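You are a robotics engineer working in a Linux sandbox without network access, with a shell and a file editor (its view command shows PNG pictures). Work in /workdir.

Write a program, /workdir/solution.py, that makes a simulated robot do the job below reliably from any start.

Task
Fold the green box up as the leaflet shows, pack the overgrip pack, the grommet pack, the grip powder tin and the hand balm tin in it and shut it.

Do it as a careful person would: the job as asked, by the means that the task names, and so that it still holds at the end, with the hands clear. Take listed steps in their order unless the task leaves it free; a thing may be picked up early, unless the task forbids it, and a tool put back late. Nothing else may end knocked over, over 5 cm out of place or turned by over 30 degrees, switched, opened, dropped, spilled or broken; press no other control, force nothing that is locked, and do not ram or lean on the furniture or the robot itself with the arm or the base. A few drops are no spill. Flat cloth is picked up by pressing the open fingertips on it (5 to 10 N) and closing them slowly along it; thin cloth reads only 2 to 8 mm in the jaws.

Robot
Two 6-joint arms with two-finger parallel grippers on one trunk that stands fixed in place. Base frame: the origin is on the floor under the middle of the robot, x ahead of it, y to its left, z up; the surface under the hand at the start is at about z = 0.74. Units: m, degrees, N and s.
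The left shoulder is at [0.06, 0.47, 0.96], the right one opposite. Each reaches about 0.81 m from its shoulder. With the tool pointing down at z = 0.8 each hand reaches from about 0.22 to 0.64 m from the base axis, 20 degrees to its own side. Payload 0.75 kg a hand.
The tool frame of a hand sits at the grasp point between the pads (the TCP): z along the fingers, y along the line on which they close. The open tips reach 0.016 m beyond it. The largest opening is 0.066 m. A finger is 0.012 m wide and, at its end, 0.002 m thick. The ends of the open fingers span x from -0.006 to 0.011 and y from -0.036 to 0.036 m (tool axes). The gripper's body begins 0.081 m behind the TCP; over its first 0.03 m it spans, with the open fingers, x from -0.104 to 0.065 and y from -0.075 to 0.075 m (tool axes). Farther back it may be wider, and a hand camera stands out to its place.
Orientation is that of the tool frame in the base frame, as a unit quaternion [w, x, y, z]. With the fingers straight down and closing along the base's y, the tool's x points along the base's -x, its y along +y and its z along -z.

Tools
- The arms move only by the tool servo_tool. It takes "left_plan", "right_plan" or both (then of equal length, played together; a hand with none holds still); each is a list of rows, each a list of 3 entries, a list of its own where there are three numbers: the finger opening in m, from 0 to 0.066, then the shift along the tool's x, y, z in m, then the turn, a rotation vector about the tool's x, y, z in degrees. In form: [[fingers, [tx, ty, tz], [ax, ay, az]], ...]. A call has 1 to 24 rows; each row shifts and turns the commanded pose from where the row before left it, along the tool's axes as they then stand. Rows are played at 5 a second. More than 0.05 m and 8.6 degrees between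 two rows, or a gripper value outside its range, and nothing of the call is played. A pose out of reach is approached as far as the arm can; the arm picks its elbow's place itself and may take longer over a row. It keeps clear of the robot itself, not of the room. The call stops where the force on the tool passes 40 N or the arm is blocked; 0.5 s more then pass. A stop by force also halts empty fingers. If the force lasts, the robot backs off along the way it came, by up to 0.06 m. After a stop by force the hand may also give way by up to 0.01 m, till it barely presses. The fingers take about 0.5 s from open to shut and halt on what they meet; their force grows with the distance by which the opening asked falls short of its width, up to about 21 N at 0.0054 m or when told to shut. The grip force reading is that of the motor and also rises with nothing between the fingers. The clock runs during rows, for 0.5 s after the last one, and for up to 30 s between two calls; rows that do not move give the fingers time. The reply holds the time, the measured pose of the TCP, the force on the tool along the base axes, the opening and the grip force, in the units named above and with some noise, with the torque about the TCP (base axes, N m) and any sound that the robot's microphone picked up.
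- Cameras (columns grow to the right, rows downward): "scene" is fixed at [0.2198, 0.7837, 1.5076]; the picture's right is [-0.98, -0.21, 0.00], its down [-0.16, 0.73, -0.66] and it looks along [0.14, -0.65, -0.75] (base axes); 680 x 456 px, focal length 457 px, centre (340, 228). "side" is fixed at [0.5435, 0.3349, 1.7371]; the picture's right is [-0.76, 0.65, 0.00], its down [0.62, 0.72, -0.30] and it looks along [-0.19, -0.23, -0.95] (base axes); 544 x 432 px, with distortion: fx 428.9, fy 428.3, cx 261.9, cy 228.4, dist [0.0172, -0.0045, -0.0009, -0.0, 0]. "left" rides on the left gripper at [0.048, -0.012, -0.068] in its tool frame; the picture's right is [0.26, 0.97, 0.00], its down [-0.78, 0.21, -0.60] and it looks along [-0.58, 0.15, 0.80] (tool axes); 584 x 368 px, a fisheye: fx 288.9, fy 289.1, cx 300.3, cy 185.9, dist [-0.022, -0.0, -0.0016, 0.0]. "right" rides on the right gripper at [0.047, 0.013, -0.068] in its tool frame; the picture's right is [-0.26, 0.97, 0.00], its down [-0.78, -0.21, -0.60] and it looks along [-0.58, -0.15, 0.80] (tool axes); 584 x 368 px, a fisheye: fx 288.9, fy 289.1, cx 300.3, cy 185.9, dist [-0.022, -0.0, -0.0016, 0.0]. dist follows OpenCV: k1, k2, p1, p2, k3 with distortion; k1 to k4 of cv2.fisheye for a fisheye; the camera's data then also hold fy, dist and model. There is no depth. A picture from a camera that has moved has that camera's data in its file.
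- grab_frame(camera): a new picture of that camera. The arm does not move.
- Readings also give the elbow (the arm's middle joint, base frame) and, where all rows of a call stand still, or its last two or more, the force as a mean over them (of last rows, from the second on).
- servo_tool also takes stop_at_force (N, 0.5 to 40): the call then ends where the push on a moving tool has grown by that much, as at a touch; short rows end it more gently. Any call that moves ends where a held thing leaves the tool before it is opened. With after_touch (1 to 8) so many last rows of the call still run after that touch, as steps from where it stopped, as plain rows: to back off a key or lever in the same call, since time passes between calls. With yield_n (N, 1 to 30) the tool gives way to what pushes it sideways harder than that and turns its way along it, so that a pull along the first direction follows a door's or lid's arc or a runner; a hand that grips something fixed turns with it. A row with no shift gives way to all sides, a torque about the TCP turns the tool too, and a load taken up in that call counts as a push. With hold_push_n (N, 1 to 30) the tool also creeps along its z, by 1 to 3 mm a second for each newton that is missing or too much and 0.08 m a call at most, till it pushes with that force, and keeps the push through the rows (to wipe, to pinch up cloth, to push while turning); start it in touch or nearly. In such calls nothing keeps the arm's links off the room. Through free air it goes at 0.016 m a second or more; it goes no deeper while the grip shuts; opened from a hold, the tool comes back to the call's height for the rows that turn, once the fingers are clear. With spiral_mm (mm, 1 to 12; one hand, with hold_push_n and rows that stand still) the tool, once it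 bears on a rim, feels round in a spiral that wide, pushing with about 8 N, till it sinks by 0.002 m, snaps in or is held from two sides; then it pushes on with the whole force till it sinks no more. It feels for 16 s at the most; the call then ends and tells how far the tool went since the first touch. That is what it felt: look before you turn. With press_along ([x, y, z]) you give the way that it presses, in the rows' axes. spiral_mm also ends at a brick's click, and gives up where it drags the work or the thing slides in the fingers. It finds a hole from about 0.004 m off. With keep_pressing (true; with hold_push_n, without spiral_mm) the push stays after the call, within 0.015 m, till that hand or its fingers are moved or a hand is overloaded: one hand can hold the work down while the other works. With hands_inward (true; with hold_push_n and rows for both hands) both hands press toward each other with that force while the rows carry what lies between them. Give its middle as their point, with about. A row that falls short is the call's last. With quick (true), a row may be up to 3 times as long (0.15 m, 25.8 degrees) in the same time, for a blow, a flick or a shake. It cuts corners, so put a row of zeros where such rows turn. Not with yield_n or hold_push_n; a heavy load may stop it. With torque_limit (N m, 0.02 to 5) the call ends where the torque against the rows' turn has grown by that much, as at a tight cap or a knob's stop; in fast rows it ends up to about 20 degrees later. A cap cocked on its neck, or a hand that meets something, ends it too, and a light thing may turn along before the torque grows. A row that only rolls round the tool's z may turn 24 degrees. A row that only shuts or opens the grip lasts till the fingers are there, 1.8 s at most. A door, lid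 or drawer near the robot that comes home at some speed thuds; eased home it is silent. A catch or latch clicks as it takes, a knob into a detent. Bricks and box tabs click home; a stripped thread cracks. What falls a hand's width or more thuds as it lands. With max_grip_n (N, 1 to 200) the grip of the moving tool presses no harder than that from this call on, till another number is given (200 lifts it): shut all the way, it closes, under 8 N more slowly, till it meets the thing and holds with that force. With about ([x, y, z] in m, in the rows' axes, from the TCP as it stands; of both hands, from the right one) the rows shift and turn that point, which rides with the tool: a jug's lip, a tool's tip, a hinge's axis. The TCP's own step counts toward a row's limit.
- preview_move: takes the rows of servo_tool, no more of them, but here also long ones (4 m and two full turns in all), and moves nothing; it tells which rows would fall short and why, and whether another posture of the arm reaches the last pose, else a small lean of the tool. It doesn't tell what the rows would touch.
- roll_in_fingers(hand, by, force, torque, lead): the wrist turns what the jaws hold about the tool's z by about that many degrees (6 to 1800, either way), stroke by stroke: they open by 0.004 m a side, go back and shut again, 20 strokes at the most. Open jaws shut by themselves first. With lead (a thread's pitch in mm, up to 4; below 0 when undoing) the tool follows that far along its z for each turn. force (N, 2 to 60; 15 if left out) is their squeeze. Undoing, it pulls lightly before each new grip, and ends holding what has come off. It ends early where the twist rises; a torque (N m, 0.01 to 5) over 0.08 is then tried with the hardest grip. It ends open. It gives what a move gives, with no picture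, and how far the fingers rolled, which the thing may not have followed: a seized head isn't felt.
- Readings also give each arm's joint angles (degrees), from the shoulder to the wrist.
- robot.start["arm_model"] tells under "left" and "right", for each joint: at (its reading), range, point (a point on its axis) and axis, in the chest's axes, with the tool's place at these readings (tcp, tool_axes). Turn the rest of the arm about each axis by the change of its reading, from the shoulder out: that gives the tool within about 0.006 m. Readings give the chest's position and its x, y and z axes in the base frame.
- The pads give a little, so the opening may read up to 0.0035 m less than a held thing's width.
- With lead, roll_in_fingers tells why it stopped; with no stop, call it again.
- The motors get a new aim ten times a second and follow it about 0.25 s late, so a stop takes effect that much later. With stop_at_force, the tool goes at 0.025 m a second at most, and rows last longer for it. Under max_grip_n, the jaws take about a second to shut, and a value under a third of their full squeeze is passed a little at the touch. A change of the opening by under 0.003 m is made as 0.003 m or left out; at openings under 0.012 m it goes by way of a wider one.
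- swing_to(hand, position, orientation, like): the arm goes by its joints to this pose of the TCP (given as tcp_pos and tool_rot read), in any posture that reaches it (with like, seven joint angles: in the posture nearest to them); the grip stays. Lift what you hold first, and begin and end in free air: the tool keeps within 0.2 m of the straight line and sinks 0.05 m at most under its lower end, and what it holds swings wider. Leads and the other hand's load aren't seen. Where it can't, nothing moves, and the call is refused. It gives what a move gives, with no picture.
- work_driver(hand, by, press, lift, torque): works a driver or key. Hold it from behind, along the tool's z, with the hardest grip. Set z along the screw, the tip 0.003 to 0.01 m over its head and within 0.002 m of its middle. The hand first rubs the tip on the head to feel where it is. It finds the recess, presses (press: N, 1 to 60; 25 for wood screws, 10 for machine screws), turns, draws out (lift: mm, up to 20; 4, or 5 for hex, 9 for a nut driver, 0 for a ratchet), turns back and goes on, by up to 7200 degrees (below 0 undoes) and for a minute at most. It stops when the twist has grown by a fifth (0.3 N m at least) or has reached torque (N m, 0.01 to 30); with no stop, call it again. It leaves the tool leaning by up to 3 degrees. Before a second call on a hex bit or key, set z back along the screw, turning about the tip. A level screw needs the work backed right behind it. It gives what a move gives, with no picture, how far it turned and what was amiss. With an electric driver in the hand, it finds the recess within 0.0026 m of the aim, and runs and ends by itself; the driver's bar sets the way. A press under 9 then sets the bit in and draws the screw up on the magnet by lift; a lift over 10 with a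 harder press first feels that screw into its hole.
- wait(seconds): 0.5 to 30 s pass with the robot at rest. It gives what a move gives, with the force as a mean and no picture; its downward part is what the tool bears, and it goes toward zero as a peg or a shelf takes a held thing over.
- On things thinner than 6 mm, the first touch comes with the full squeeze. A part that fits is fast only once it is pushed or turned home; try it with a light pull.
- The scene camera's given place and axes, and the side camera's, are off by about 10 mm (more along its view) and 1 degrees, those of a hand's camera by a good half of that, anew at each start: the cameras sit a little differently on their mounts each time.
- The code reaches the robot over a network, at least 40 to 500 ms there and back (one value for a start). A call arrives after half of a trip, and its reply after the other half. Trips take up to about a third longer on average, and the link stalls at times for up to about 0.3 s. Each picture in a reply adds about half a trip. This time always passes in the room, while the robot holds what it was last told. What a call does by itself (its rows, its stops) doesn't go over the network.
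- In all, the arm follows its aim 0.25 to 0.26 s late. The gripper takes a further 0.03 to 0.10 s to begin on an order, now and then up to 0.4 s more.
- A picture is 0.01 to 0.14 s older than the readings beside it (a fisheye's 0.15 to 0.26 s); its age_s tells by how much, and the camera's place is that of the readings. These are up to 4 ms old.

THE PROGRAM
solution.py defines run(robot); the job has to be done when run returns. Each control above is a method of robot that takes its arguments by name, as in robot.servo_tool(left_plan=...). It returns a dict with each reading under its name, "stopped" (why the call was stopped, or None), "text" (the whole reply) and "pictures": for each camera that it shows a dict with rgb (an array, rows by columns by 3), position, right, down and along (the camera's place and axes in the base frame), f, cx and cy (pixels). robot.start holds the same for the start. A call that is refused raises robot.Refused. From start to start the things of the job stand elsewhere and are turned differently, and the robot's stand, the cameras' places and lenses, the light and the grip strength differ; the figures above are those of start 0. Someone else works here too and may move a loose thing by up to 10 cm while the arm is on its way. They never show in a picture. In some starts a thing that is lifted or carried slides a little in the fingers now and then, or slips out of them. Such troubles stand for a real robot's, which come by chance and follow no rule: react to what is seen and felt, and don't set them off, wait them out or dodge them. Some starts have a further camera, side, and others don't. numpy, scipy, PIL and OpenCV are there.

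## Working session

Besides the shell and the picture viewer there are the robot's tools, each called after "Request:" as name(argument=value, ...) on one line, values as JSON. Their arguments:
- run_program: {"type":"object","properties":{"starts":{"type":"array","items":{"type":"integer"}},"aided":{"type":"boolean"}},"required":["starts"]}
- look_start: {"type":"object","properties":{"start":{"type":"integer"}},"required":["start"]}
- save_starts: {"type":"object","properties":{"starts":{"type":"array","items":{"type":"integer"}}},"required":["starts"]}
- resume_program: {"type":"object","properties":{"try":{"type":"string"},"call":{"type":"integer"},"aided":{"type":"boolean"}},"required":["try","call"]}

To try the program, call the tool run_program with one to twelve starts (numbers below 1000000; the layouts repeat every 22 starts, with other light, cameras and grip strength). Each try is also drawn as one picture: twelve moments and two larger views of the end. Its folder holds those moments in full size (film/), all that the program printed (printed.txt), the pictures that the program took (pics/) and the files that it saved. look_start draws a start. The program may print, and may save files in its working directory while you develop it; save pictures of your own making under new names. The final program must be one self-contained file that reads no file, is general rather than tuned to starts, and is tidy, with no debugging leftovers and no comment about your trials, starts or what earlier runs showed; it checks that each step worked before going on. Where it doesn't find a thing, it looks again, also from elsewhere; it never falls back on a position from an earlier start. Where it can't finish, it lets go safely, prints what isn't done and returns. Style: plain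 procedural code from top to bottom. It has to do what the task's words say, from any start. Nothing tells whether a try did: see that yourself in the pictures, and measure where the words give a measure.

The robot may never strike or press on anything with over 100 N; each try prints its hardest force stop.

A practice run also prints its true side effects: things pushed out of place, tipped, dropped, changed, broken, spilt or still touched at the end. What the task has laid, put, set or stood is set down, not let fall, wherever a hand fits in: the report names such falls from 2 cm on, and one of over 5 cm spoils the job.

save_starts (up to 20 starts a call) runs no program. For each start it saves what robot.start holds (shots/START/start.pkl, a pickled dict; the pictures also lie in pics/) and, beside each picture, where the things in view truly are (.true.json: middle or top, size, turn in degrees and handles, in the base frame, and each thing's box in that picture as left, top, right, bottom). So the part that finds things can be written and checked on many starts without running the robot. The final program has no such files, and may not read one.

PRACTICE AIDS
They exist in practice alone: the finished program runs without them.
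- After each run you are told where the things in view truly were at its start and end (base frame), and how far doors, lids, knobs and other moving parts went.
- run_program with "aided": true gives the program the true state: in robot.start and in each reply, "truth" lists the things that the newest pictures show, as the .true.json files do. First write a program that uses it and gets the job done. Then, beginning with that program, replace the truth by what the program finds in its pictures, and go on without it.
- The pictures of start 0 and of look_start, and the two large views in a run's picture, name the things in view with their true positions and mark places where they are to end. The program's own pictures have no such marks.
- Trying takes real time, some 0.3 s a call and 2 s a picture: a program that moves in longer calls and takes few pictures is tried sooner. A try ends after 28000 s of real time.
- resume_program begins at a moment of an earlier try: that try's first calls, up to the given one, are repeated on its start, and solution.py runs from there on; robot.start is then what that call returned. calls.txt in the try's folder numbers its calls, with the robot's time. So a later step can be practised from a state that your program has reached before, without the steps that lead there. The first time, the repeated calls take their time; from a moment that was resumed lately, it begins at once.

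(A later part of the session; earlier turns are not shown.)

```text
truly, at the start (base frame, m): green box middle [0.438, 0.247, 0.741], turned -18.0 degrees; overgrip pack middle [0.357, -0.071, 0.758], turned -25.0 degrees; green box inside top [0.439, 0.249, 0.743], turned -18.0 degrees; grommet pack middle [0.43, -0.105, 0.758], turned -25.0 degrees; grip powder tin middle [0.311, -0.165, 0.758], turned -25.0 degrees; hand balm tin middle [0.384, -0.199, 0.758], turned -25.0 degrees; goods board middle [0.369, -0.137, 0.746], turned -25.0 degrees; green box inner wall middle [0.389, 0.092, 0.741], turned to 0.0 degrees (shut 90.0, open 0.0); green box wall top middle [0.398, 0.121, 0.741], turned to -0.0 degrees (shut 90.0, open 0.0); green box left front ear middle [0.299, 0.184, 0.741], turned to -0.0 degrees (shut 90.0, open 0.0); green box front wall middle [0.407, 0.149, 0.741], turned to -0.0 degrees (shut 90.0, open 0.0); green box left side middle [0.33, 0.282, 0.741], turned to -0.0 degrees (shut 90.0, open 0.0); green box right front ear middle [0.515, 0.115, 0.741], turned to -0.0 degrees (shut 90.0, open 0.0); green box left back ear middle [0.362, 0.379, 0.741], turned to 0.0 degrees (shut 90.0, open 0.0); red t-shirt middle [0.667, -0.294, 0.772], its own corners (two of the hem, then the upper outer ends) [[0.746, -0.29, 0.741], [0.674, -0.298, 0.741], [0.618, -0.196, 0.741], [0.722, -0.371, 0.741]], the middle of its top edge [0.583, -0.272, 0.745], 21% lying open
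truly, at the end (base frame, m): green box middle [0.364, 0.097, 0.741], turned -7.0 degrees; green box inside top [0.364, 0.098, 0.743], turned -7.0 degrees; goods board middle [0.369, -0.137, 0.746], turned -25.0 degrees; green box wall top middle [0.355, 0.024, 0.795], turned to 89.4 degrees (shut 90.0, open 0.0); green box lid middle [0.365, 0.104, 0.791], turned to 94.8 degrees (shut 90.0, open 0.0); green box front wall middle [0.354, 0.02, 0.768], turned to 89.5 degrees (shut 90.0, open 0.0); green box left lid wing middle [0.285, 0.111, 0.771], turned to 95.4 degrees (shut 90.0, open 0.0); green box inner wall middle [0.355, 0.027, 0.768], turned to 89.8 degrees (shut 90.0, open 0.0); green box left side middle [0.278, 0.107, 0.768], turned to 91.4 degrees (shut 90.0, open 0.0); green box lid flap middle [0.356, 0.032, 0.766], turned to 84.9 degrees (shut 90.0, open 0.0); green box back wall middle [0.373, 0.174, 0.768], turned to 87.8 degrees (shut 90.0, open 0.0); green box right lid wing middle [0.444, 0.092, 0.771], turned to 93.7 degrees (shut 90.0, open 0.0); green box right side middle [0.45, 0.086, 0.768], turned to 89.7 degrees (shut 90.0, open 0.0); red t-shirt middle [0.667, -0.294, 0.772], its own corners (two of the hem, then the upper outer ends) [[0.746, -0.29, 0.741], [0.674, -0.298, 0.741], [0.618, -0.196, 0.741], [0.722, -0.371, 0.741]], the middle of its top edge [0.583, -0.272, 0.745], 21% lying open
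truly, parts that move: green box inner wall turns from 90 (shut) to 0 (open) degrees: 0 at the start, -1.3 to 109.8 on the way, 89.8 at the end; green box wall top turns from 90 (shut) to 0 (open) degrees: -0 at the start, -0 to 97.2 on the way, 89.4 at the end; green box left front ear turns from 90 (shut) to 0 (open) degrees: -0 at the start, -21.2 to 147.6 on the way, 89.6 at the end; green box front wall turns from 90 (shut) to 0 (open) degrees: -0 at the start, -0.1 to 90.8 on the way, 89.5 at the end; green box left side turns from 90 (shut) to 0 (open) degrees: -0 at the start, -0 to 145.7 on the way, 91.4 at the end; green box right front ear turns from 90 (shut) to 0 (open) degrees: -0 at the start, -20 to 145.5 on the way, 89.6 at the end; green box left back ear turns from 90 (shut) to 0 (open) degrees: 0 at the start, -21.4 to 149.1 on the way, 89.5 at the end; green box back wall turns from 90 (shut) to 0 (open) degrees: -0 at the start, -0.8 to 90.4 on the way, 87.8 at the end

start 207: the program ran to its end; ended at 1434 s after 754 calls; force stops 0; side effects: none; picture: runs/062_start207/film.png
truly, at the start (base frame, m): green box middle [0.366, 0.074, 0.741], turned 22.0 degrees; overgrip pack middle [0.386, -0.213, 0.758], turned -83.0 degrees; green box inside top [0.366, 0.075, 0.743], turned 22.0 degrees; grommet pack middle [0.396, -0.292, 0.758], turned -83.0 degrees; grip powder tin middle [0.282, -0.224, 0.758], turned -83.0 degrees; hand balm tin middle [0.291, -0.303, 0.758], turned -83.0 degrees; green box left side middle [0.261, 0.031, 0.741], turned to -0.0 degrees (shut 90.0, open 0.0); green box left front ear middle [0.3, -0.064, 0.741], turned to -0.0 degrees (shut 90.0, open 0.0); green box front wall middle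 [0.405, -0.022, 0.741], turned to -0.0 degrees (shut 90.0, open 0.0); goods board middle [0.336, -0.257, 0.746], turned -83.0 degrees; green box wall top middle [0.417, -0.05, 0.741], turned to -0.0 degrees (shut 90.0, open 0.0); green box left back ear middle [0.223, 0.126, 0.741], turned to 0.0 degrees (shut 90.0, open 0.0); green box inner wall middle [0.428, -0.077, 0.741], turned to -0.0 degrees (shut 90.0, open 0.0); red t-shirt middle [0.667, -0.444, 0.772], its own corners (two of the hem, then the upper outer ends) [[0.746, -0.44, 0.741], [0.674, -0.448, 0.741], [0.618, -0.346, 0.741], [0.722, -0.521, 0.741]], the middle of its top edge [0.583, -0.422, 0.745], 21% lying open; green box back wall middle [0.327, 0.169, 0.741], turned to -0.0 degrees (shut 90.0, open 0.0); green box right side middle [0.471, 0.116, 0.741], turned to -0.0 degrees (shut 90.0, open 0.0)
truly, at the end (base frame, m): green box inside top [0.364, 0.1, 0.743], turned -9.0 degrees; goods board middle [0.336, -0.257, 0.746], turned -83.0 degrees; green box wall top middle [0.352, 0.026, 0.795], turned to 87.3 degrees (shut 90.0, open 0.0); green box lid middle [0.365, 0.105, 0.791], turned to 94.8 degrees (shut 90.0, open 0.0); green box front wall middle [0.352, 0.022, 0.768], turned to 89.5 degrees (shut 90.0, open 0.0); green box inner wall middle [0.353, 0.029, 0.769], turned to 92.0 degrees (shut 90.0, open 0.0); green box left lid wing middle [0.284, 0.116, 0.771], turned to 91.3 degrees (shut 90.0, open 0.0); green box lid flap middle [0.354, 0.034, 0.766], turned to 84.9 degrees (shut 90.0, open 0.0); green box left side middle [0.279, 0.112, 0.768], turned to 91.4 degrees (shut 90.0, open 0.0); green box back wall middle [0.377, 0.175, 0.768], turned to 87.8 degrees (shut 90.0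, open 0.0); green box right side middle [0.45, 0.084, 0.768], turned to 89.7 degrees (shut 90.0, open 0.0); box leaflet middle [0.674, 0.042, 0.873], turned -94.0 degrees
truly, parts that move: green box left side turns from 90 (shut) to 0 (open) degrees: -0 at the start, -0 to 146.3 on the way, 91.4 at the end; green box left front ear turns from 90 (shut) to 0 (open) degrees: -0 at the start, -22.8 to 146.3 on the way, 89.6 at the end; green box front wall turns from 90 (shut) to 0 (open) degrees: -0 at the start, -0.1 to 90.8 on the way, 89.5 at the end; green box wall top turns from 90 (shut) to 0 (open) degrees: -0 at the start, -0 to 97.9 on the way, 87.3 at the end; green box left back ear turns from 90 (shut) to 0 (open) degrees: 0 at the start, -23 to 148.3 on the way, 89.5 at the end; green box inner wall turns from 90 (shut) to 0 (open) degrees: -0 at the start, -1.3 to 109.8 on the way, 92 at the end; green box back wall turns from 90 (shut) to 0 (open) degrees: -0 at the start, -1.3 to 90.4 on the way, 87.8 at the end; green box right side turns from 90 (shut) to 0 (open) degrees: -0 at the start, -0 to 144.2 on the way, 89.7 at the end

start 208: the program ran to its end; ended at 1688 s after 822 calls; force stops 3, the hardest at 42 N; side effects: none; picture: runs/062_start208/film.png
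truly, at the start (base frame, m): green box middle [0.402, 0.231, 0.741], turned 23.0 degrees; overgrip pack middle [0.436, -0.191, 0.758], turned 94.0 degrees; green box inside top [0.402, 0.233, 0.743], turned 23.0 degrees; grommet pack middle [0.43, -0.111, 0.758], turned 94.0 degrees; grip powder tin middle [0.541, -0.185, 0.758], turned 94.0 degrees; hand balm tin middle [0.535, -0.105, 0.758], turned 94.0 degrees; goods board middle [0.488, -0.149, 0.746], turned 94.0 degrees; green box left front ear middle [0.339, 0.092, 0.741], turned to -0.0 degrees (shut 90.0, open 0.0); green box left side middle [0.298, 0.187, 0.741], turned to -0.0 degrees (shut 90.0, open 0.0); green box front wall middle [0.443, 0.136, 0.741], turned to -0.0 degrees (shut 90.0, open 0.0); green box wall top middle [0.455, 0.109, 0.741], turned to -0.0 degrees (shut 90.0, open 0.0); green box inner wall middle [0.466, 0.082, 0.741], turned to -0.0 degrees (shut 90.0, open 0.0); green box left back ear middle [0.258, 0.281, 0.741], turned to 0.0 degrees (shut 90.0, open 0.0); green box back wall middle [0.362, 0.326, 0.741], turned to -0.0 degrees (shut 90.0, open 0.0); green box right front ear middle [0.546, 0.181, 0.741], turned to -0.0 degrees (shut 90.0, open 0.0); green box right side middle [0.506, 0.276, 0.741], turned to -0.0 degrees (shut 90.0, open 0.0)
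truly, at the end (base frame, m): green box middle [0.36, 0.1, 0.741], turned -7.0 degrees; green box inside top [0.36, 0.102, 0.743], turned -7.0 degrees; goods board middle [0.488, -0.149, 0.746], turned 94.0 degrees; green box lid middle [0.361, 0.107, 0.791], turned to 94.5 degrees (shut 90.0, open 0.0); green box wall top middle [0.352, 0.027, 0.795], turned to 79.3 degrees (shut 90.0, open 0.0); green box front wall middle [0.351, 0.024, 0.768], turned to 89.6 degrees (shut 90.0, open 0.0); green box left lid wing middle [0.281, 0.114, 0.771], turned to 95.9 degrees (shut 90.0, open 0.0); green box inner wall middle [0.352, 0.031, 0.77], turned to 99.8 degrees (shut 90.0, open 0.0); green box left side middle [0.275, 0.11, 0.768], turned to 91.2 degrees (shut 90.0, open 0.0); green box lid flap middle [0.353, 0.036, 0.766], turned to 85.3 degrees (shut 90.0, open 0.0); green box back wall middle [0.369, 0.177, 0.768], turned to 88.0 degrees (shut 90.0, open 0.0); green box right side middle [0.446, 0.09, 0.768], turned to 89.7 degrees (shut 90.0, open 0.0); red t-shirt middle [0.717, -0.344, 0.772], its own corners (two of the hem, then the upper outer ends) [[0.796, -0.34, 0.741], [0.724, -0.348, 0.741], [0.668, -0.246, 0.741], [0.772, -0.421, 0.741]], the middle of its top edge [0.633, -0.322, 0.745], 21% lying open
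truly, parts that move: green box left front ear turns from 90 (shut) to 0 (open) degrees: -0 at the start, -24.1 to 146.3 on the way, 89.6 at the end; green box left side turns from 90 (shut) to 0 (open) degrees: -0 at the start, -0 to 146.8 on the way, 91.2 at the end; green box front wall turns from 90 (shut) to 0 (open) degrees: -0 at the start, -0.1 to 90.6 on the way, 89.6 at the end; green box wall top turns from 90 (shut) to 0 (open) degrees: -0 at the start, -0 to 81.5 on the way, 79.3 at the end; green box inner wall turns from 90 (shut) to 0 (open) degrees: -0 at the start, -0 to 124.1 on the way, 99.8 at the end; green box left back ear turns from 90 (shut) to 0 (open) degrees: 0 at the start, -24.4 to 149.3 on the way, 89.5 at the end; green box back wall turns from 90 (shut) to 0 (open) degrees: -0 at the start, -0.9 to 90.5 on the way, 88 at the end; green box right front ear turns from 90 (shut) to 0 (open) degrees: -0 at the start, -27.8 to 146.9 on the way, 89.6 at the end

start 209: the program ran to its end; ended at 2084 s after 1039 calls; force stops 0; side effects: hand balm tin was let fall 4 cm into its place; picture: runs/062_start209/film.png
truly, at the start (base frame, m): green box middle [0.373, 0.183, 0.741], turned 0.0 degrees; overgrip pack middle [0.4, -0.089, 0.758], turned 4.0 degrees; green box inside top [0.373, 0.185, 0.743], turned 0.0 degrees; grommet pack middle [0.48, -0.083, 0.758], turned 4.0 degrees; grip powder tin middle [0.406, -0.194, 0.758], turned 4.0 degrees; hand balm tin middle [0.486, -0.188, 0.758], turned 4.0 degrees; green box front wall middle [0.373, 0.08, 0.741], turned to -0.0 degrees (shut 90.0, open 0.0); green box left front ear middle [0.26, 0.081, 0.741], turned to -0.0 degrees (shut 90.0, open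 0.0); green box wall top middle [0.373, 0.05, 0.741], turned to -0.0 degrees (shut 90.0, open 0.0); green box left side middle [0.26, 0.183, 0.741], turned to -0.0 degrees (shut 90.0, open 0.0); green box inner wall middle [0.373, 0.02, 0.741], turned to -0.0 degrees (shut 90.0, open 0.0); goods board middle [0.442, -0.141, 0.746], turned 4.0 degrees; green box right front ear middle [0.486, 0.08, 0.741], turned to -0.0 degrees (shut 90.0, open 0.0); green box back wall middle [0.373, 0.286, 0.741], turned to -0.0 degrees (shut 90.0, open 0.0); green box right side middle [0.486, 0.183, 0.741], turned to -0.0 degrees (shut 90.0, open 0.0); green box left back ear middle [0.26, 0.286, 0.741], turned to 0.0 degrees (shut 90.0, open 0.0)
truly, at the end (base frame, m): green box middle [0.363, 0.097, 0.741], turned -11.0 degrees; overgrip pack middle [0.337, 0.136, 0.753], turned 79.0 degrees; green box inside top [0.363, 0.098, 0.743], turned -11.0 degrees; grommet pack middle [0.398, 0.122, 0.753], turned 79.0 degrees; grip powder tin middle [0.386, 0.068, 0.753], turned 53.0 degrees; hand balm tin middle [0.454, -0.121, 0.768], turned 42.0 degrees; green box wall top middle [0.349, 0.024, 0.795], turned to 85.4 degrees (shut 90.0, open 0.0); green box front wall middle [0.349, 0.021, 0.768], turned to 89.5 degrees (shut 90.0, open 0.0); green box inner wall middle [0.35, 0.028, 0.769], turned to 93.8 degrees (shut 90.0, open 0.0); green box right front ear middle [0.406, 0.014, 0.769], turned to 89.6 degrees (shut 90.0, open 0.0); green box right side middle [0.448, 0.08, 0.768], turned to 89.0 degrees (shut 90.0, open 0.0); goods board middle [0.442, -0.141, 0.746], turned 4.0 degrees; green box left side middle [0.277, 0.113, 0.768], turned to 89.0 degrees (shut 90.0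, open 0.0); green box lid flap middle [0.415, 0.374, 0.761], turned to 62.8 degrees (shut 90.0, open 0.0); green box left lid wing middle [0.322, 0.312, 0.762], turned to 95.7 degrees (shut 90.0, open 0.0); green box right back ear middle [0.434, 0.16, 0.769], turned to 84.9 degrees (shut 90.0, open 0.0)
truly, parts that move: green box front wall turns from 90 (shut) to 0 (open) degrees: -0 at the start, -0.7 to 91.4 on the way, 89.5 at the end; green box left front ear turns from 90 (shut) to 0 (open) degrees: -0 at the start, -21.9 to 148.1 on the way, 89.6 at the end; green box wall top turns from 90 (shut) to 0 (open) degrees: -0 at the start, -0 to 87.1 on the way, 85.4 at the end; green box left side turns from 90 (shut) to 0 (open) degrees: -0 at the start, -0 to 146 on the way, 89 at the end; green box inner wall turns from 90 (shut) to 0 (open) degrees: -0 at the start, -0 to 109.6 on the way, 93.8 at the end; green box right front ear turns from 90 (shut) to 0 (open) degrees: -0 at the start, -21.2 to 144.7 on the way, 89.6 at the end; green box back wall turns from 90 (shut) to 0 (open) degrees: -0 at the start, -0.6 to 0.7 on the way, 0 at the end; green box right side turns from 90 (shut) to 0 (open) degrees: -0 at the start, -0 to 145.8 on the way, 89 at the end
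Stopped: the hand balm tin does not go in. Not done: packing the goods, shutting the lid.

start 210: the program ran to its end; ended at 1545 s after 772 calls; force stops 0; side effects: none; picture: runs/062_start210/film.png
truly, at the start (base frame, m): green box middle [0.463, 0.154, 0.741], turned 16.0 degrees; overgrip pack middle [0.544, -0.099, 0.758], turned -82.0 degrees; green box inside top [0.462, 0.156, 0.743], turned 16.0 degrees; grommet pack middle [0.555, -0.178, 0.758], turned -82.0 degrees; grip powder tin middle [0.44, -0.111, 0.758], turned -82.0 degrees; hand balm tin middle [0.451, -0.191, 0.758], turned -82.0 degrees; goods board middle [0.495, -0.144, 0.746], turned -82.0 degrees; green box left side middle [0.354, 0.124, 0.741], turned to -0.0 degrees (shut 90.0, open 0.0); green box left back ear middle [0.326, 0.223, 0.741], turned to 0.0 degrees (shut 90.0, open 0.0); green box left front ear middle [0.381, 0.025, 0.741], turned to -0.0 degrees (shut 90.0, open 0.0); green box back wall middle [0.435, 0.254, 0.741], turned to -0.0 degrees (shut 90.0, open 0.0); green box inner wall middle [0.506, -0.002, 0.741], turned to 0.0 degrees (shut 90.0, open 0.0); green box left lid wing middle [0.31, 0.324, 0.741], turned to 0.0 degrees (shut 90.0, open 0.0); green box wall top middle [0.498, 0.026, 0.741], turned to -0.0 degrees (shut 90.0, open 0.0); green box front wall middle [0.49, 0.055, 0.741], turned to -0.0 degrees (shut 90.0, open 0.0); green box lid middle [0.409, 0.348, 0.741], turned to 0.0 degrees (shut 90.0, open 0.0)
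truly, at the end (base frame, m): green box middle [0.362, 0.098, 0.741], turned -9.0 degrees; green box inside top [0.362, 0.1, 0.743], turned -9.0 degrees; green box wall top middle [0.351, 0.025, 0.795], turned to 80.7 degrees (shut 90.0, open 0.0); green box lid middle [0.363, 0.105, 0.791], turned to 94.8 degrees (shut 90.0, open 0.0); goods board middle [0.495, -0.144, 0.746], turned -82.0 degrees; green box front wall middle [0.35, 0.022, 0.768], turned to 89.5 degrees (shut 90.0, open 0.0); green box inner wall middle [0.351, 0.029, 0.769], turned to 98.5 degrees (shut 90.0, open 0.0); green box left lid wing middle [0.283, 0.115, 0.771], turned to 94.7 degrees (shut 90.0, open 0.0); green box lid flap middle [0.352, 0.033, 0.766], turned to 85.0 degrees (shut 90.0, open 0.0); green box left side middle [0.277, 0.111, 0.768], turned to 91.4 degrees (shut 90.0, open 0.0); green box back wall middle [0.374, 0.175, 0.768], turned to 87.8 degrees (shut 90.0, open 0.0); green box right side middle [0.448, 0.085, 0.768], turned to 89.7 degrees (shut 90.0, open 0.0)
truly, parts that move: green box left side turns from 90 (shut) to 0 (open) degrees: -0 at the start, -0 to 144.9 on the way, 91.4 at the end; green box left back ear turns from 90 (shut) to 0 (open) degrees: 0 at the start, -19.1 to 147.4 on the way, 89.5 at the end; green box left front ear turns from 90 (shut) to 0 (open) degrees: -0 at the start, -18.9 to 147 on the way, 89.6 at the end; green box back wall turns from 90 (shut) to 0 (open) degrees: -0 at the start, -1.3 to 90.1 on the way, 87.8 at the end; green box inner wall turns from 90 (shut) to 0 (open) degrees: 0 at the start, 0 to 124.1 on the way, 98.5 at the end; green box left lid wing turns from 90 (shut) to 0 (open) degrees: 0 at the start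, 0 to 162.2 on the way, 94.7 at the end; green box wall top turns from 90 (shut) to 0 (open) degrees: -0 at the start, -0 to 82.8 on the way, 80.7 at the end; green box front wall turns from 90 (shut) to 0 (open) degrees: -0 at the start, -0.1 to 92.1 on the way, 89.5 at the end

start 211: the program ran to its end; ended at 1496 s after 771 calls; force stops 0; side effects: none; picture: runs/062_start211/film.png
truly, at the start (base frame, m): green box middle [0.311, 0.163, 0.741], turned 20.0 degrees; overgrip pack middle [0.397, -0.21, 0.758], turned -159.0 degrees; green box inside top [0.31, 0.165, 0.743], turned 20.0 degrees; grommet pack middle [0.323, -0.238, 0.758], turned -159.0 degrees; grip powder tin middle [0.362, -0.111, 0.758], turned -159.0 degrees; hand balm tin middle [0.287, -0.14, 0.758], turned -159.0 degrees; green box front wall middle [0.346, 0.066, 0.741], turned to -0.0 degrees (shut 90.0, open 0.0); green box wall top middle [0.356, 0.038, 0.741], turned to -0.0 degrees (shut 90.0, open 0.0); green box inner wall middle [0.366, 0.01, 0.741], turned to -0.0 degrees (shut 90.0, open 0.0); green box right front ear middle [0.452, 0.105, 0.741], turned to -0.0 degrees (shut 90.0, open 0.0); green box left front ear middle [0.239, 0.029, 0.741], turned to -0.0 degrees (shut 90.0, open 0.0); green box right side middle [0.417, 0.202, 0.741], turned to -0.0 degrees (shut 90.0, open 0.0); green box left side middle [0.204, 0.125, 0.741], turned to -0.0 degrees (shut 90.0, open 0.0); goods board middle [0.342, -0.172, 0.746], turned -159.0 degrees; green box back wall middle [0.276, 0.26, 0.741], turned to -0.0 degrees (shut 90.0, open 0.0); green box right back ear middle [0.382, 0.298, 0.741], turned to 0.0 degrees (shut 90.0, open 0.0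)
truly, at the end (base frame, m): green box middle [0.357, 0.093, 0.741], turned -12.0 degrees; green box inside top [0.357, 0.094, 0.743], turned -12.0 degrees; goods board middle [0.342, -0.172, 0.746], turned -159.0 degrees; green box wall top middle [0.342, 0.021, 0.795], turned to 78.6 degrees (shut 90.0, open 0.0); green box lid middle [0.358, 0.099, 0.791], turned to 94.2 degrees (shut 90.0, open 0.0); green box front wall middle [0.341, 0.018, 0.768], turned to 89.6 degrees (shut 90.0, open 0.0); green box inner wall middle [0.343, 0.024, 0.77], turned to 100.5 degrees (shut 90.0, open 0.0); green box lid flap middle [0.343, 0.029, 0.766], turned to 85.6 degrees (shut 90.0, open 0.0); green box left lid wing middle [0.28, 0.113, 0.771], turned to 95.7 degrees (shut 90.0, open 0.0); green box left side middle [0.273, 0.11, 0.768], turned to 91.4 degrees (shut 90.0, open 0.0); green box back wall middle [0.373, 0.168, 0.768], turned to 88.3 degrees (shut 90.0, open 0.0); green box right lid wing middle [0.436, 0.08, 0.771], turned to 96.4 degrees (shut 90.0, open 0.0); green box right side middle [0.442, 0.075, 0.768], turned to 89.6 degrees (shut 90.0, open 0.0); red t-shirt middle [0.617, -0.344, 0.772], its own corners (two of the hem, then the upper outer ends) [[0.696, -0.34, 0.741], [0.624, -0.348, 0.741], [0.568, -0.246, 0.741], [0.672, -0.421, 0.741]], the middle of its top edge [0.533, -0.322, 0.745], 21% lying open; box leaflet middle [0.649, 0.199, 0.873], turned -89.0 degrees
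truly, parts that move: green box front wall turns from 90 (shut) to 0 (open) degrees: -0 at the start, -0.1 to 91.3 on the way, 89.6 at the end; green box wall top turns from 90 (shut) to 0 (open) degrees: -0 at the start, -1.8 to 80.8 on the way, 78.6 at the end; green box inner wall turns from 90 (shut) to 0 (open) degrees: -0 at the start, -0 to 124.7 on the way, 100.5 at the end; green box right front ear turns from 90 (shut) to 0 (open) degrees: -0 at the start, -27.2 to 146 on the way, 89.6 at the end; green box left front ear turns from 90 (shut) to 0 (open) degrees: -0 at the start, -21.8 to 146 on the way, 89.6 at the end; green box right side turns from 90 (shut) to 0 (open) degrees: -0 at the start, -0 to 148 on the way, 89.6 at the end; green box left side turns from 90 (shut) to 0 (open) degrees: -0 at the start, -0 to 145.9 on the way, 91.4 at the end; green box back wall turns from 90 (shut) to 0 (open) degrees: -0 at the start, -0.8 to 90.5 on the way, 88.3 at the end
```

View /workdir/runs/062_start209/film.png

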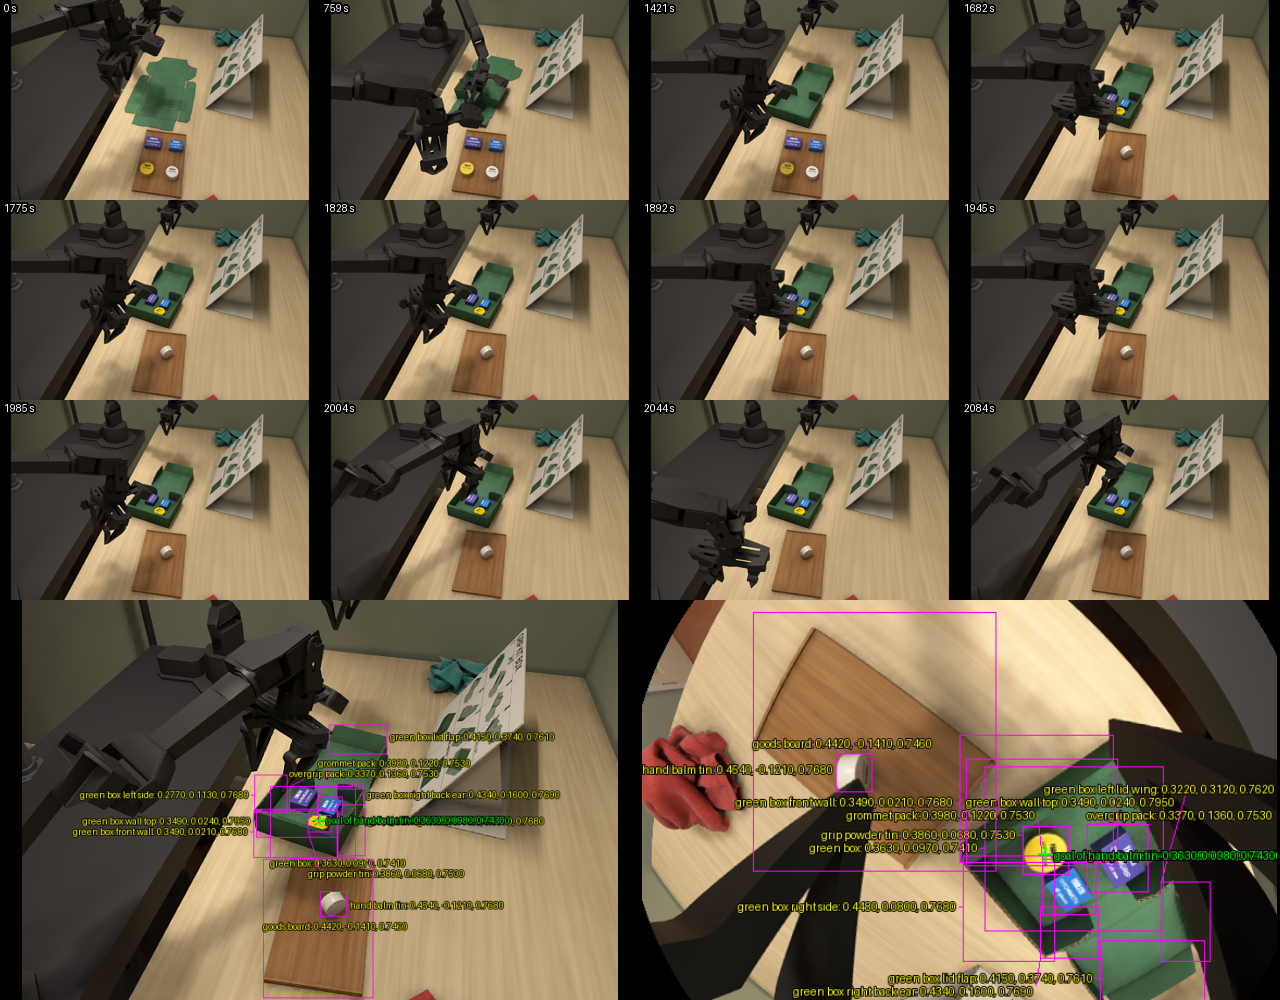

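```bash
cd /workdir; ls runs/062_start209; ls runs/062_start209/pics | wc -l; ls runs/062_start209/pics | tail -120 | tr '\n' ' '; sed -n '690,790p' runs/062_start209/calls.txt | cut -c1-110
```

```text
calls.txt
film
film.png
pics
printed.txt
solution.py
714
890_scene.json 890_scene.png 891_side.json 891_side.png 893_right.json 893_right.png 895_scene.json 895_scene.png 896_side.json 896_side.png 898_right.json 898_right.png 902_right.json 902_right.png 905_scene.json 905_scene.png 906_side.json 906_side.png 908_right.json 908_right.png 910_scene.json 910_scene.png 911_side.json 911_side.png 913_right.json 913_right.png 915_scene.json 915_scene.png 916_side.json 916_side.png 918_right.json 918_right.png 920_scene.json 920_scene.png 921_side.json 921_side.png 923_right.json 923_right.png 925_scene.json 925_scene.png 926_side.json 926_side.png 928_right.json 928_right.png 930_scene.json 930_scene.png 931_side.json 931_side.png 933_right.json 933_right.png 937_right.json 937_right.png 940_scene.json 940_scene.png 941_side.json 941_side.png 943_right.json 943_right.png 945_scene.json 945_scene.png 946_side.json 946_side.png 948_right.json 948_right.png 950_scene.json 950_scene.png 951_side.json 951_side.png 953_right.json 953_right.png 955_scene.json 955_scene.png 956_side.json 956_side.png 958_right.json 958_right.png 960_scene.json 960_scene.png 961_side.json 961_side.png 963_right.json 963_right.png 965_scene.json 965_scene.png 966_side.json 966_side.png 968_right.json 968_right.png 972_right.json 972_right.png 975_scene.json 975_scene.png 976_side.json 976_side.png 978_right.json 978_right.png 980_scene.json 980_scene.png 981_side.json 981_side.png 983_right.json 983_right.png 985_scene.json 985_scene.png 986_side.json 986_side.png 988_right.json 988_right.png 990_scene.json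 990_scene.png 991_side.json 991_side.png 993_right.json 993_right.png 995_scene.json 995_scene.png 996_side.json 996_side.png 998_right.json 998_right.png 690 1555.4 s servo_tool
691 1559.1 s servo_tool
692 1560.9 s servo_tool
693 1563.6 s servo_tool
694 1565.0 s wait
695 1565.4 s grab_frame
696 1567.4 s servo_tool
697 1569.3 s servo_tool
698 1570.7 s wait
699 1571.1 s grab_frame
700 1573.1 s servo_tool
701 1576.4 s servo_tool
702 1576.8 s grab_frame
703 1577.5 s grab_frame
704 1579.1 s wait
705 1579.5 s grab_frame
706 1581.6 s servo_tool
707 1584.7 s servo_tool
708 1586.1 s wait
709 1586.5 s grab_frame
710 1588.6 s servo_tool
711 1590.3 s servo_tool
712 1592.9 s servo_tool
713 1594.8 s servo_tool
714 1597.7 s servo_tool
715 1599.5 s servo_tool
716 1601.4 s servo_tool
717 1604.1 s servo_tool
718 1605.2 s swing_to
719 1607.0 s servo_tool
720 1609.7 s servo_tool
721 1611.1 s wait
722 1611.5 s grab_frame
723 1613.5 s servo_tool
724 1616.5 s servo_tool
725 1616.9 s grab_frame
726 1617.5 s grab_frame
727 1619.2 s wait
728 1619.7 s grab_frame
729 1623.0 s servo_tool
730 1623.4 s grab_frame
731 1624.0 s grab_frame
732 1625.7 s wait
733 1626.0 s grab_frame
734 1628.9 s servo_tool
735 1629.4 s grab_frame
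736 1630.0 s grab_frame
737 1631.6 s wait
738 1632.0 s grab_frame
739 1634.9 s servo_tool
740 1635.4 s grab_frame
741 1636.0 s grab_frame
742 1637.6 s wait
743 1638.0 s grab_frame
744 1643.8 s servo_tool
745 1644.2 s grab_frame
746 1644.8 s grab_frame
747 1646.5 s wait
748 1646.9 s grab_frame
749 1651.8 s servo_tool
750 1652.2 s grab_frame
751 1652.8 s grab_frame
752 1654.4 s wait
753 1654.8 s grab_frame
754 1656.9 s servo_tool
755 1661.7 s servo_tool
756 1663.1 s wait
757 1663.5 s grab_frame
758 1665.5 s servo_tool
759 1669.2 s servo_tool
760 1669.6 s grab_frame
761 1670.3 s grab_frame
762 1671.9 s wait
763 1672.3 s grab_frame
764 1675.7 s servo_tool
765 1676.1 s grab_frame
766 1676.7 s grab_frame
767 1678.3 s wait
768 1678.8 s grab_frame
769 1681.7 s servo_tool
770 1682.1 s grab_frame
771 1682.7 s grab_frame
772 1684.3 s wait
773 1684.7 s grab_frame
774 1687.6 s servo_tool
775 1688.0 s grab_frame
776 1688.7 s grab_frame
777 1690.3 s wait
778 1690.7 s grab_frame
779 1696.4 s servo_tool
780 1696.9 s grab_frame
781 1697.5 s grab_frame
782 1699.1 s wait
783 1699.5 s grab_frame
784 1704.4 s servo_tool
785 1704.8 s grab_frame
786 1705.5 s grab_frame
787 1707.1 s wait
788 1707.5 s grab_frame
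789 1709.6 s servo_tool
790 1714.3 s servo_tool
```

```bash
cd /workdir; cat > chk.py <<'E'
import sys,glob,cv2,numpy as np
rows=[]
for d in sorted(glob.glob(f'runs/{sys.argv[1]}_start*')):
    L=sorted(glob.glob(d+'/pics/*_left.png'),key=lambda p:int(p.split('/')[-1].split('_')[0]))
    ims=[cv2.resize(cv2.imread(p),(320,202),interpolation=cv2.INTER_AREA) for p in L[-2:]]
    cv2.putText(ims[0],d[-8:],(3,14),0,.5,(0,255,255),1)
    rows.append(np.hstack(ims))
while len(rows)%2: rows.append(rows[0]*0)
cv2.imwrite('v/m.png',np.vstack([np.hstack(rows[i:i+2]) for i in range(0,len(rows),2)]))
E
python chk.py 062; python - <<'E'
import cv2,numpy as np
d='/workdir/runs/062_start209/pics/'
ims=[cv2.imread(d+f'{n}_right.png') for n in (722,728,733,738,743,748)]
cv2.imwrite('/workdir/v/n.png',np.vstack([np.hstack(ims[i:i+2]) for i in (0,2,4)]))
E
```

```text
[ WARN:0@0.014] global loadsave.cpp:275 findDecoder imread_('/workdir/runs/062_start209/pics/722_right.png'): can't open/read file: check file path/integrity
[ WARN:0@0.014] global loadsave.cpp:275 findDecoder imread_('/workdir/runs/062_start209/pics/728_right.png'): can't open/read file: check file path/integrity
[ WARN:0@0.014] global loadsave.cpp:275 findDecoder imread_('/workdir/runs/062_start209/pics/733_right.png'): can't open/read file: check file path/integrity
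[ WARN:0@0.014] global loadsave.cpp:275 findDecoder imread_('/workdir/runs/062_start209/pics/738_right.png'): can't open/read file: check file path/integrity
[ WARN:0@0.014] global loadsave.cpp:275 findDecoder imread_('/workdir/runs/062_start209/pics/743_right.png'): can't open/read file: check file path/integrity
[ WARN:0@0.014] global loadsave.cpp:275 findDecoder imread_('/workdir/runs/062_start209/pics/748_right.png'): can't open/read file: check file path/integrity
Traceback (most recent call last):
  File "<stdin>", line 4, in <module>
cv2.error: OpenCV(4.12.0) :-1: error: (-5:Bad argument) in function 'imwrite'
> Overload resolution failed:
>  - img data type = object is not supported
>  - Expected Ptr<cv::UMat> for argument 'img'
```

View /workdir/v/m.png

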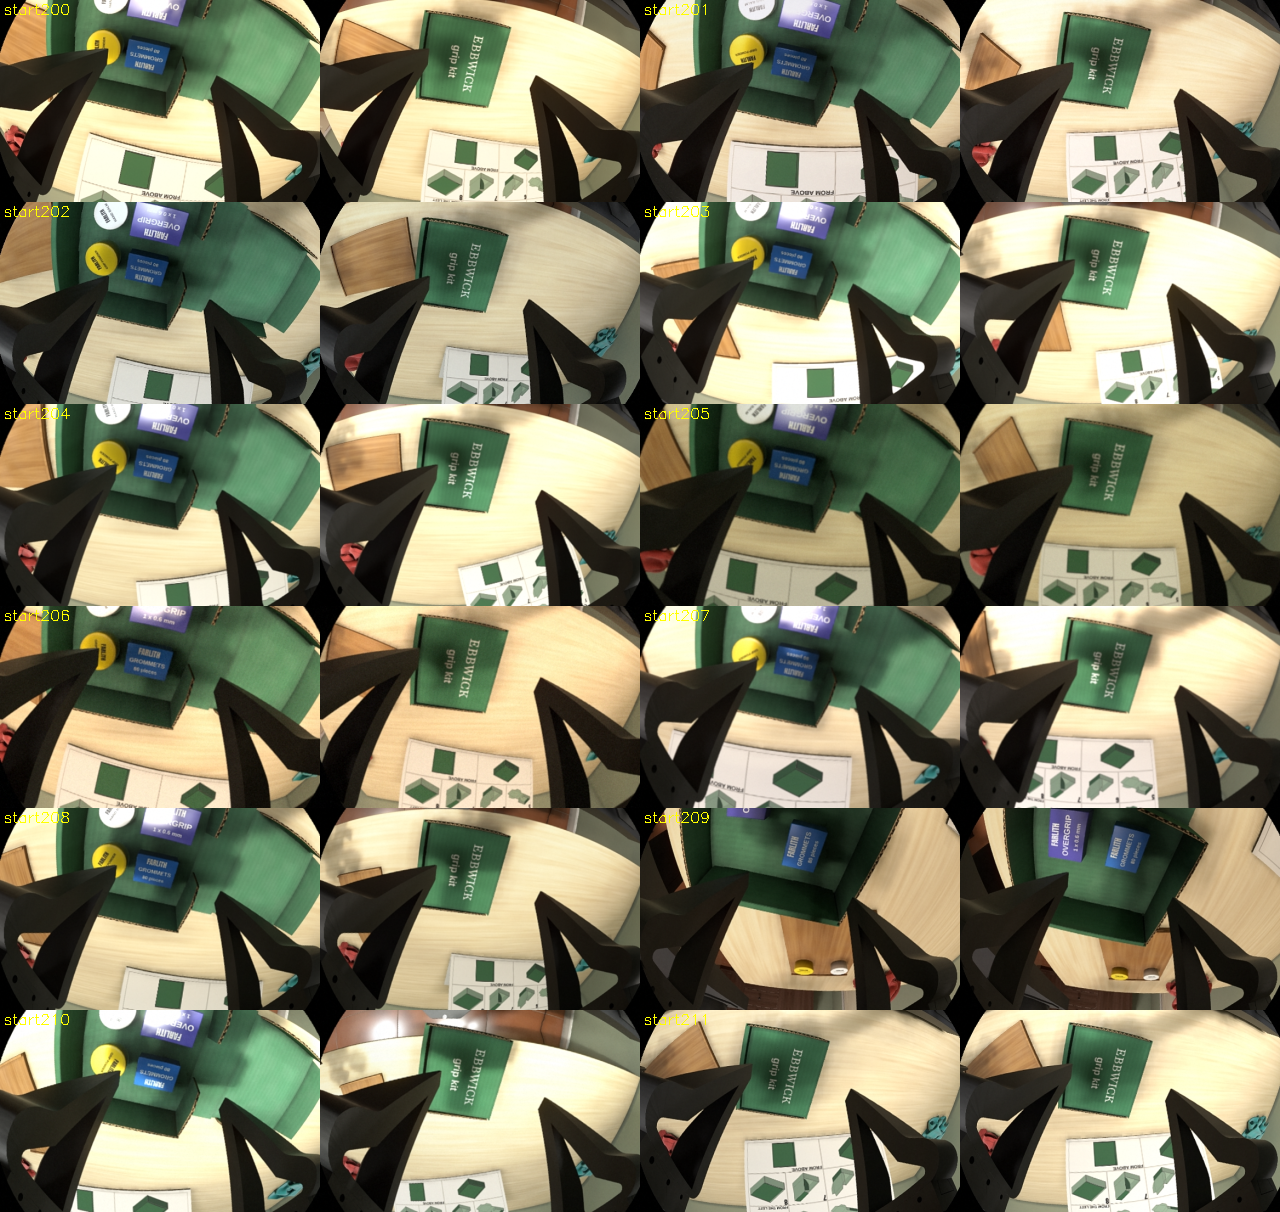

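View /workdir/v/n.png

```text
The path /workdir/v/n.png does not exist. Please provide a valid path.
```

```bash
cd /workdir; ls runs/062_start209/pics | grep right.png | sort -n | awk -F_ '$1>690 && $1<800' | tr '\n' ' '; ls runs/062_start211/pics | grep png | sort -n | tail -12 | tr '\n' ' '; tail -32 runs/062_start211/calls.txt | tr '\n' ';'; python - <<'E'
import cv2,numpy as np,glob
key=lambda p:int(p.split('/')[-1].split('_')[0])
R=[p for p in sorted(glob.glob('/workdir/runs/062_start209/pics/*_right.png'),key=key) if key(p)>715][:6]
L=sorted(glob.glob('/workdir/runs/062_start211/pics/*_left.png'),key=key)[-3:]+sorted(glob.glob('/workdir/runs/062_start211/pics/*_right.png'),key=key)[-2:]
ims=[cv2.imread(p) for p in R+L]; ims.append(ims[0]*0)
ims=[cv2.resize(i,(438,276),interpolation=cv2.INTER_AREA) for i in ims]
print(R)
cv2.imwrite('/workdir/v/n.png',np.vstack([np.hstack(ims[i:i+3]) for i in (0,3,6,9)]))
E
```

```text
719_right.png 723_right.png 735_right.png 739_right.png 745_right.png 749_right.png 762_right.png 768_right.png 773_right.png 778_right.png 783_right.png 788_right.png 793_right.png 797_right.png 741_right.png 744_scene.png 745_side.png 747_left.png 788_scene.png 789_side.png 791_left.png 793_right.png 802_scene.png 803_side.png 805_left.png 807_right.png 740 1404.3 s servo_tool;741 1406.4 s servo_tool;742 1410.8 s servo_tool;743 1413.0 s servo_tool;744 1414.8 s servo_tool;745 1416.3 s servo_tool;746 1428.9 s wait;747 1431.1 s servo_tool;748 1433.3 s servo_tool;749 1436.8 s servo_tool;750 1441.8 s servo_tool;751 1447.5 s wait;752 1447.6 s grab_frame;753 1447.7 s grab_frame;754 1448.9 s wait;755 1449.0 s grab_frame;756 1450.2 s wait;757 1450.3 s grab_frame;758 1456.5 s servo_tool;759 1460.8 s servo_tool;760 1465.4 s servo_tool;761 1478.1 s wait;762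 1480.3 s servo_tool;763 1484.5 s servo_tool;764 1487.8 s servo_tool;765 1493.4 s wait;766 1493.5 s grab_frame;767 1493.7 s grab_frame;768 1494.8 s wait;769 1494.9 s grab_frame;770 1496.1 s wait;771 1496.2 s grab_frame;['/workdir/runs/062_start209/pics/719_right.png', '/workdir/runs/062_start209/pics/723_right.png', '/workdir/runs/062_start209/pics/735_right.png', '/workdir/runs/062_start209/pics/739_right.png', '/workdir/runs/062_start209/pics/745_right.png', '/workdir/runs/062_start209/pics/749_right.png']
```

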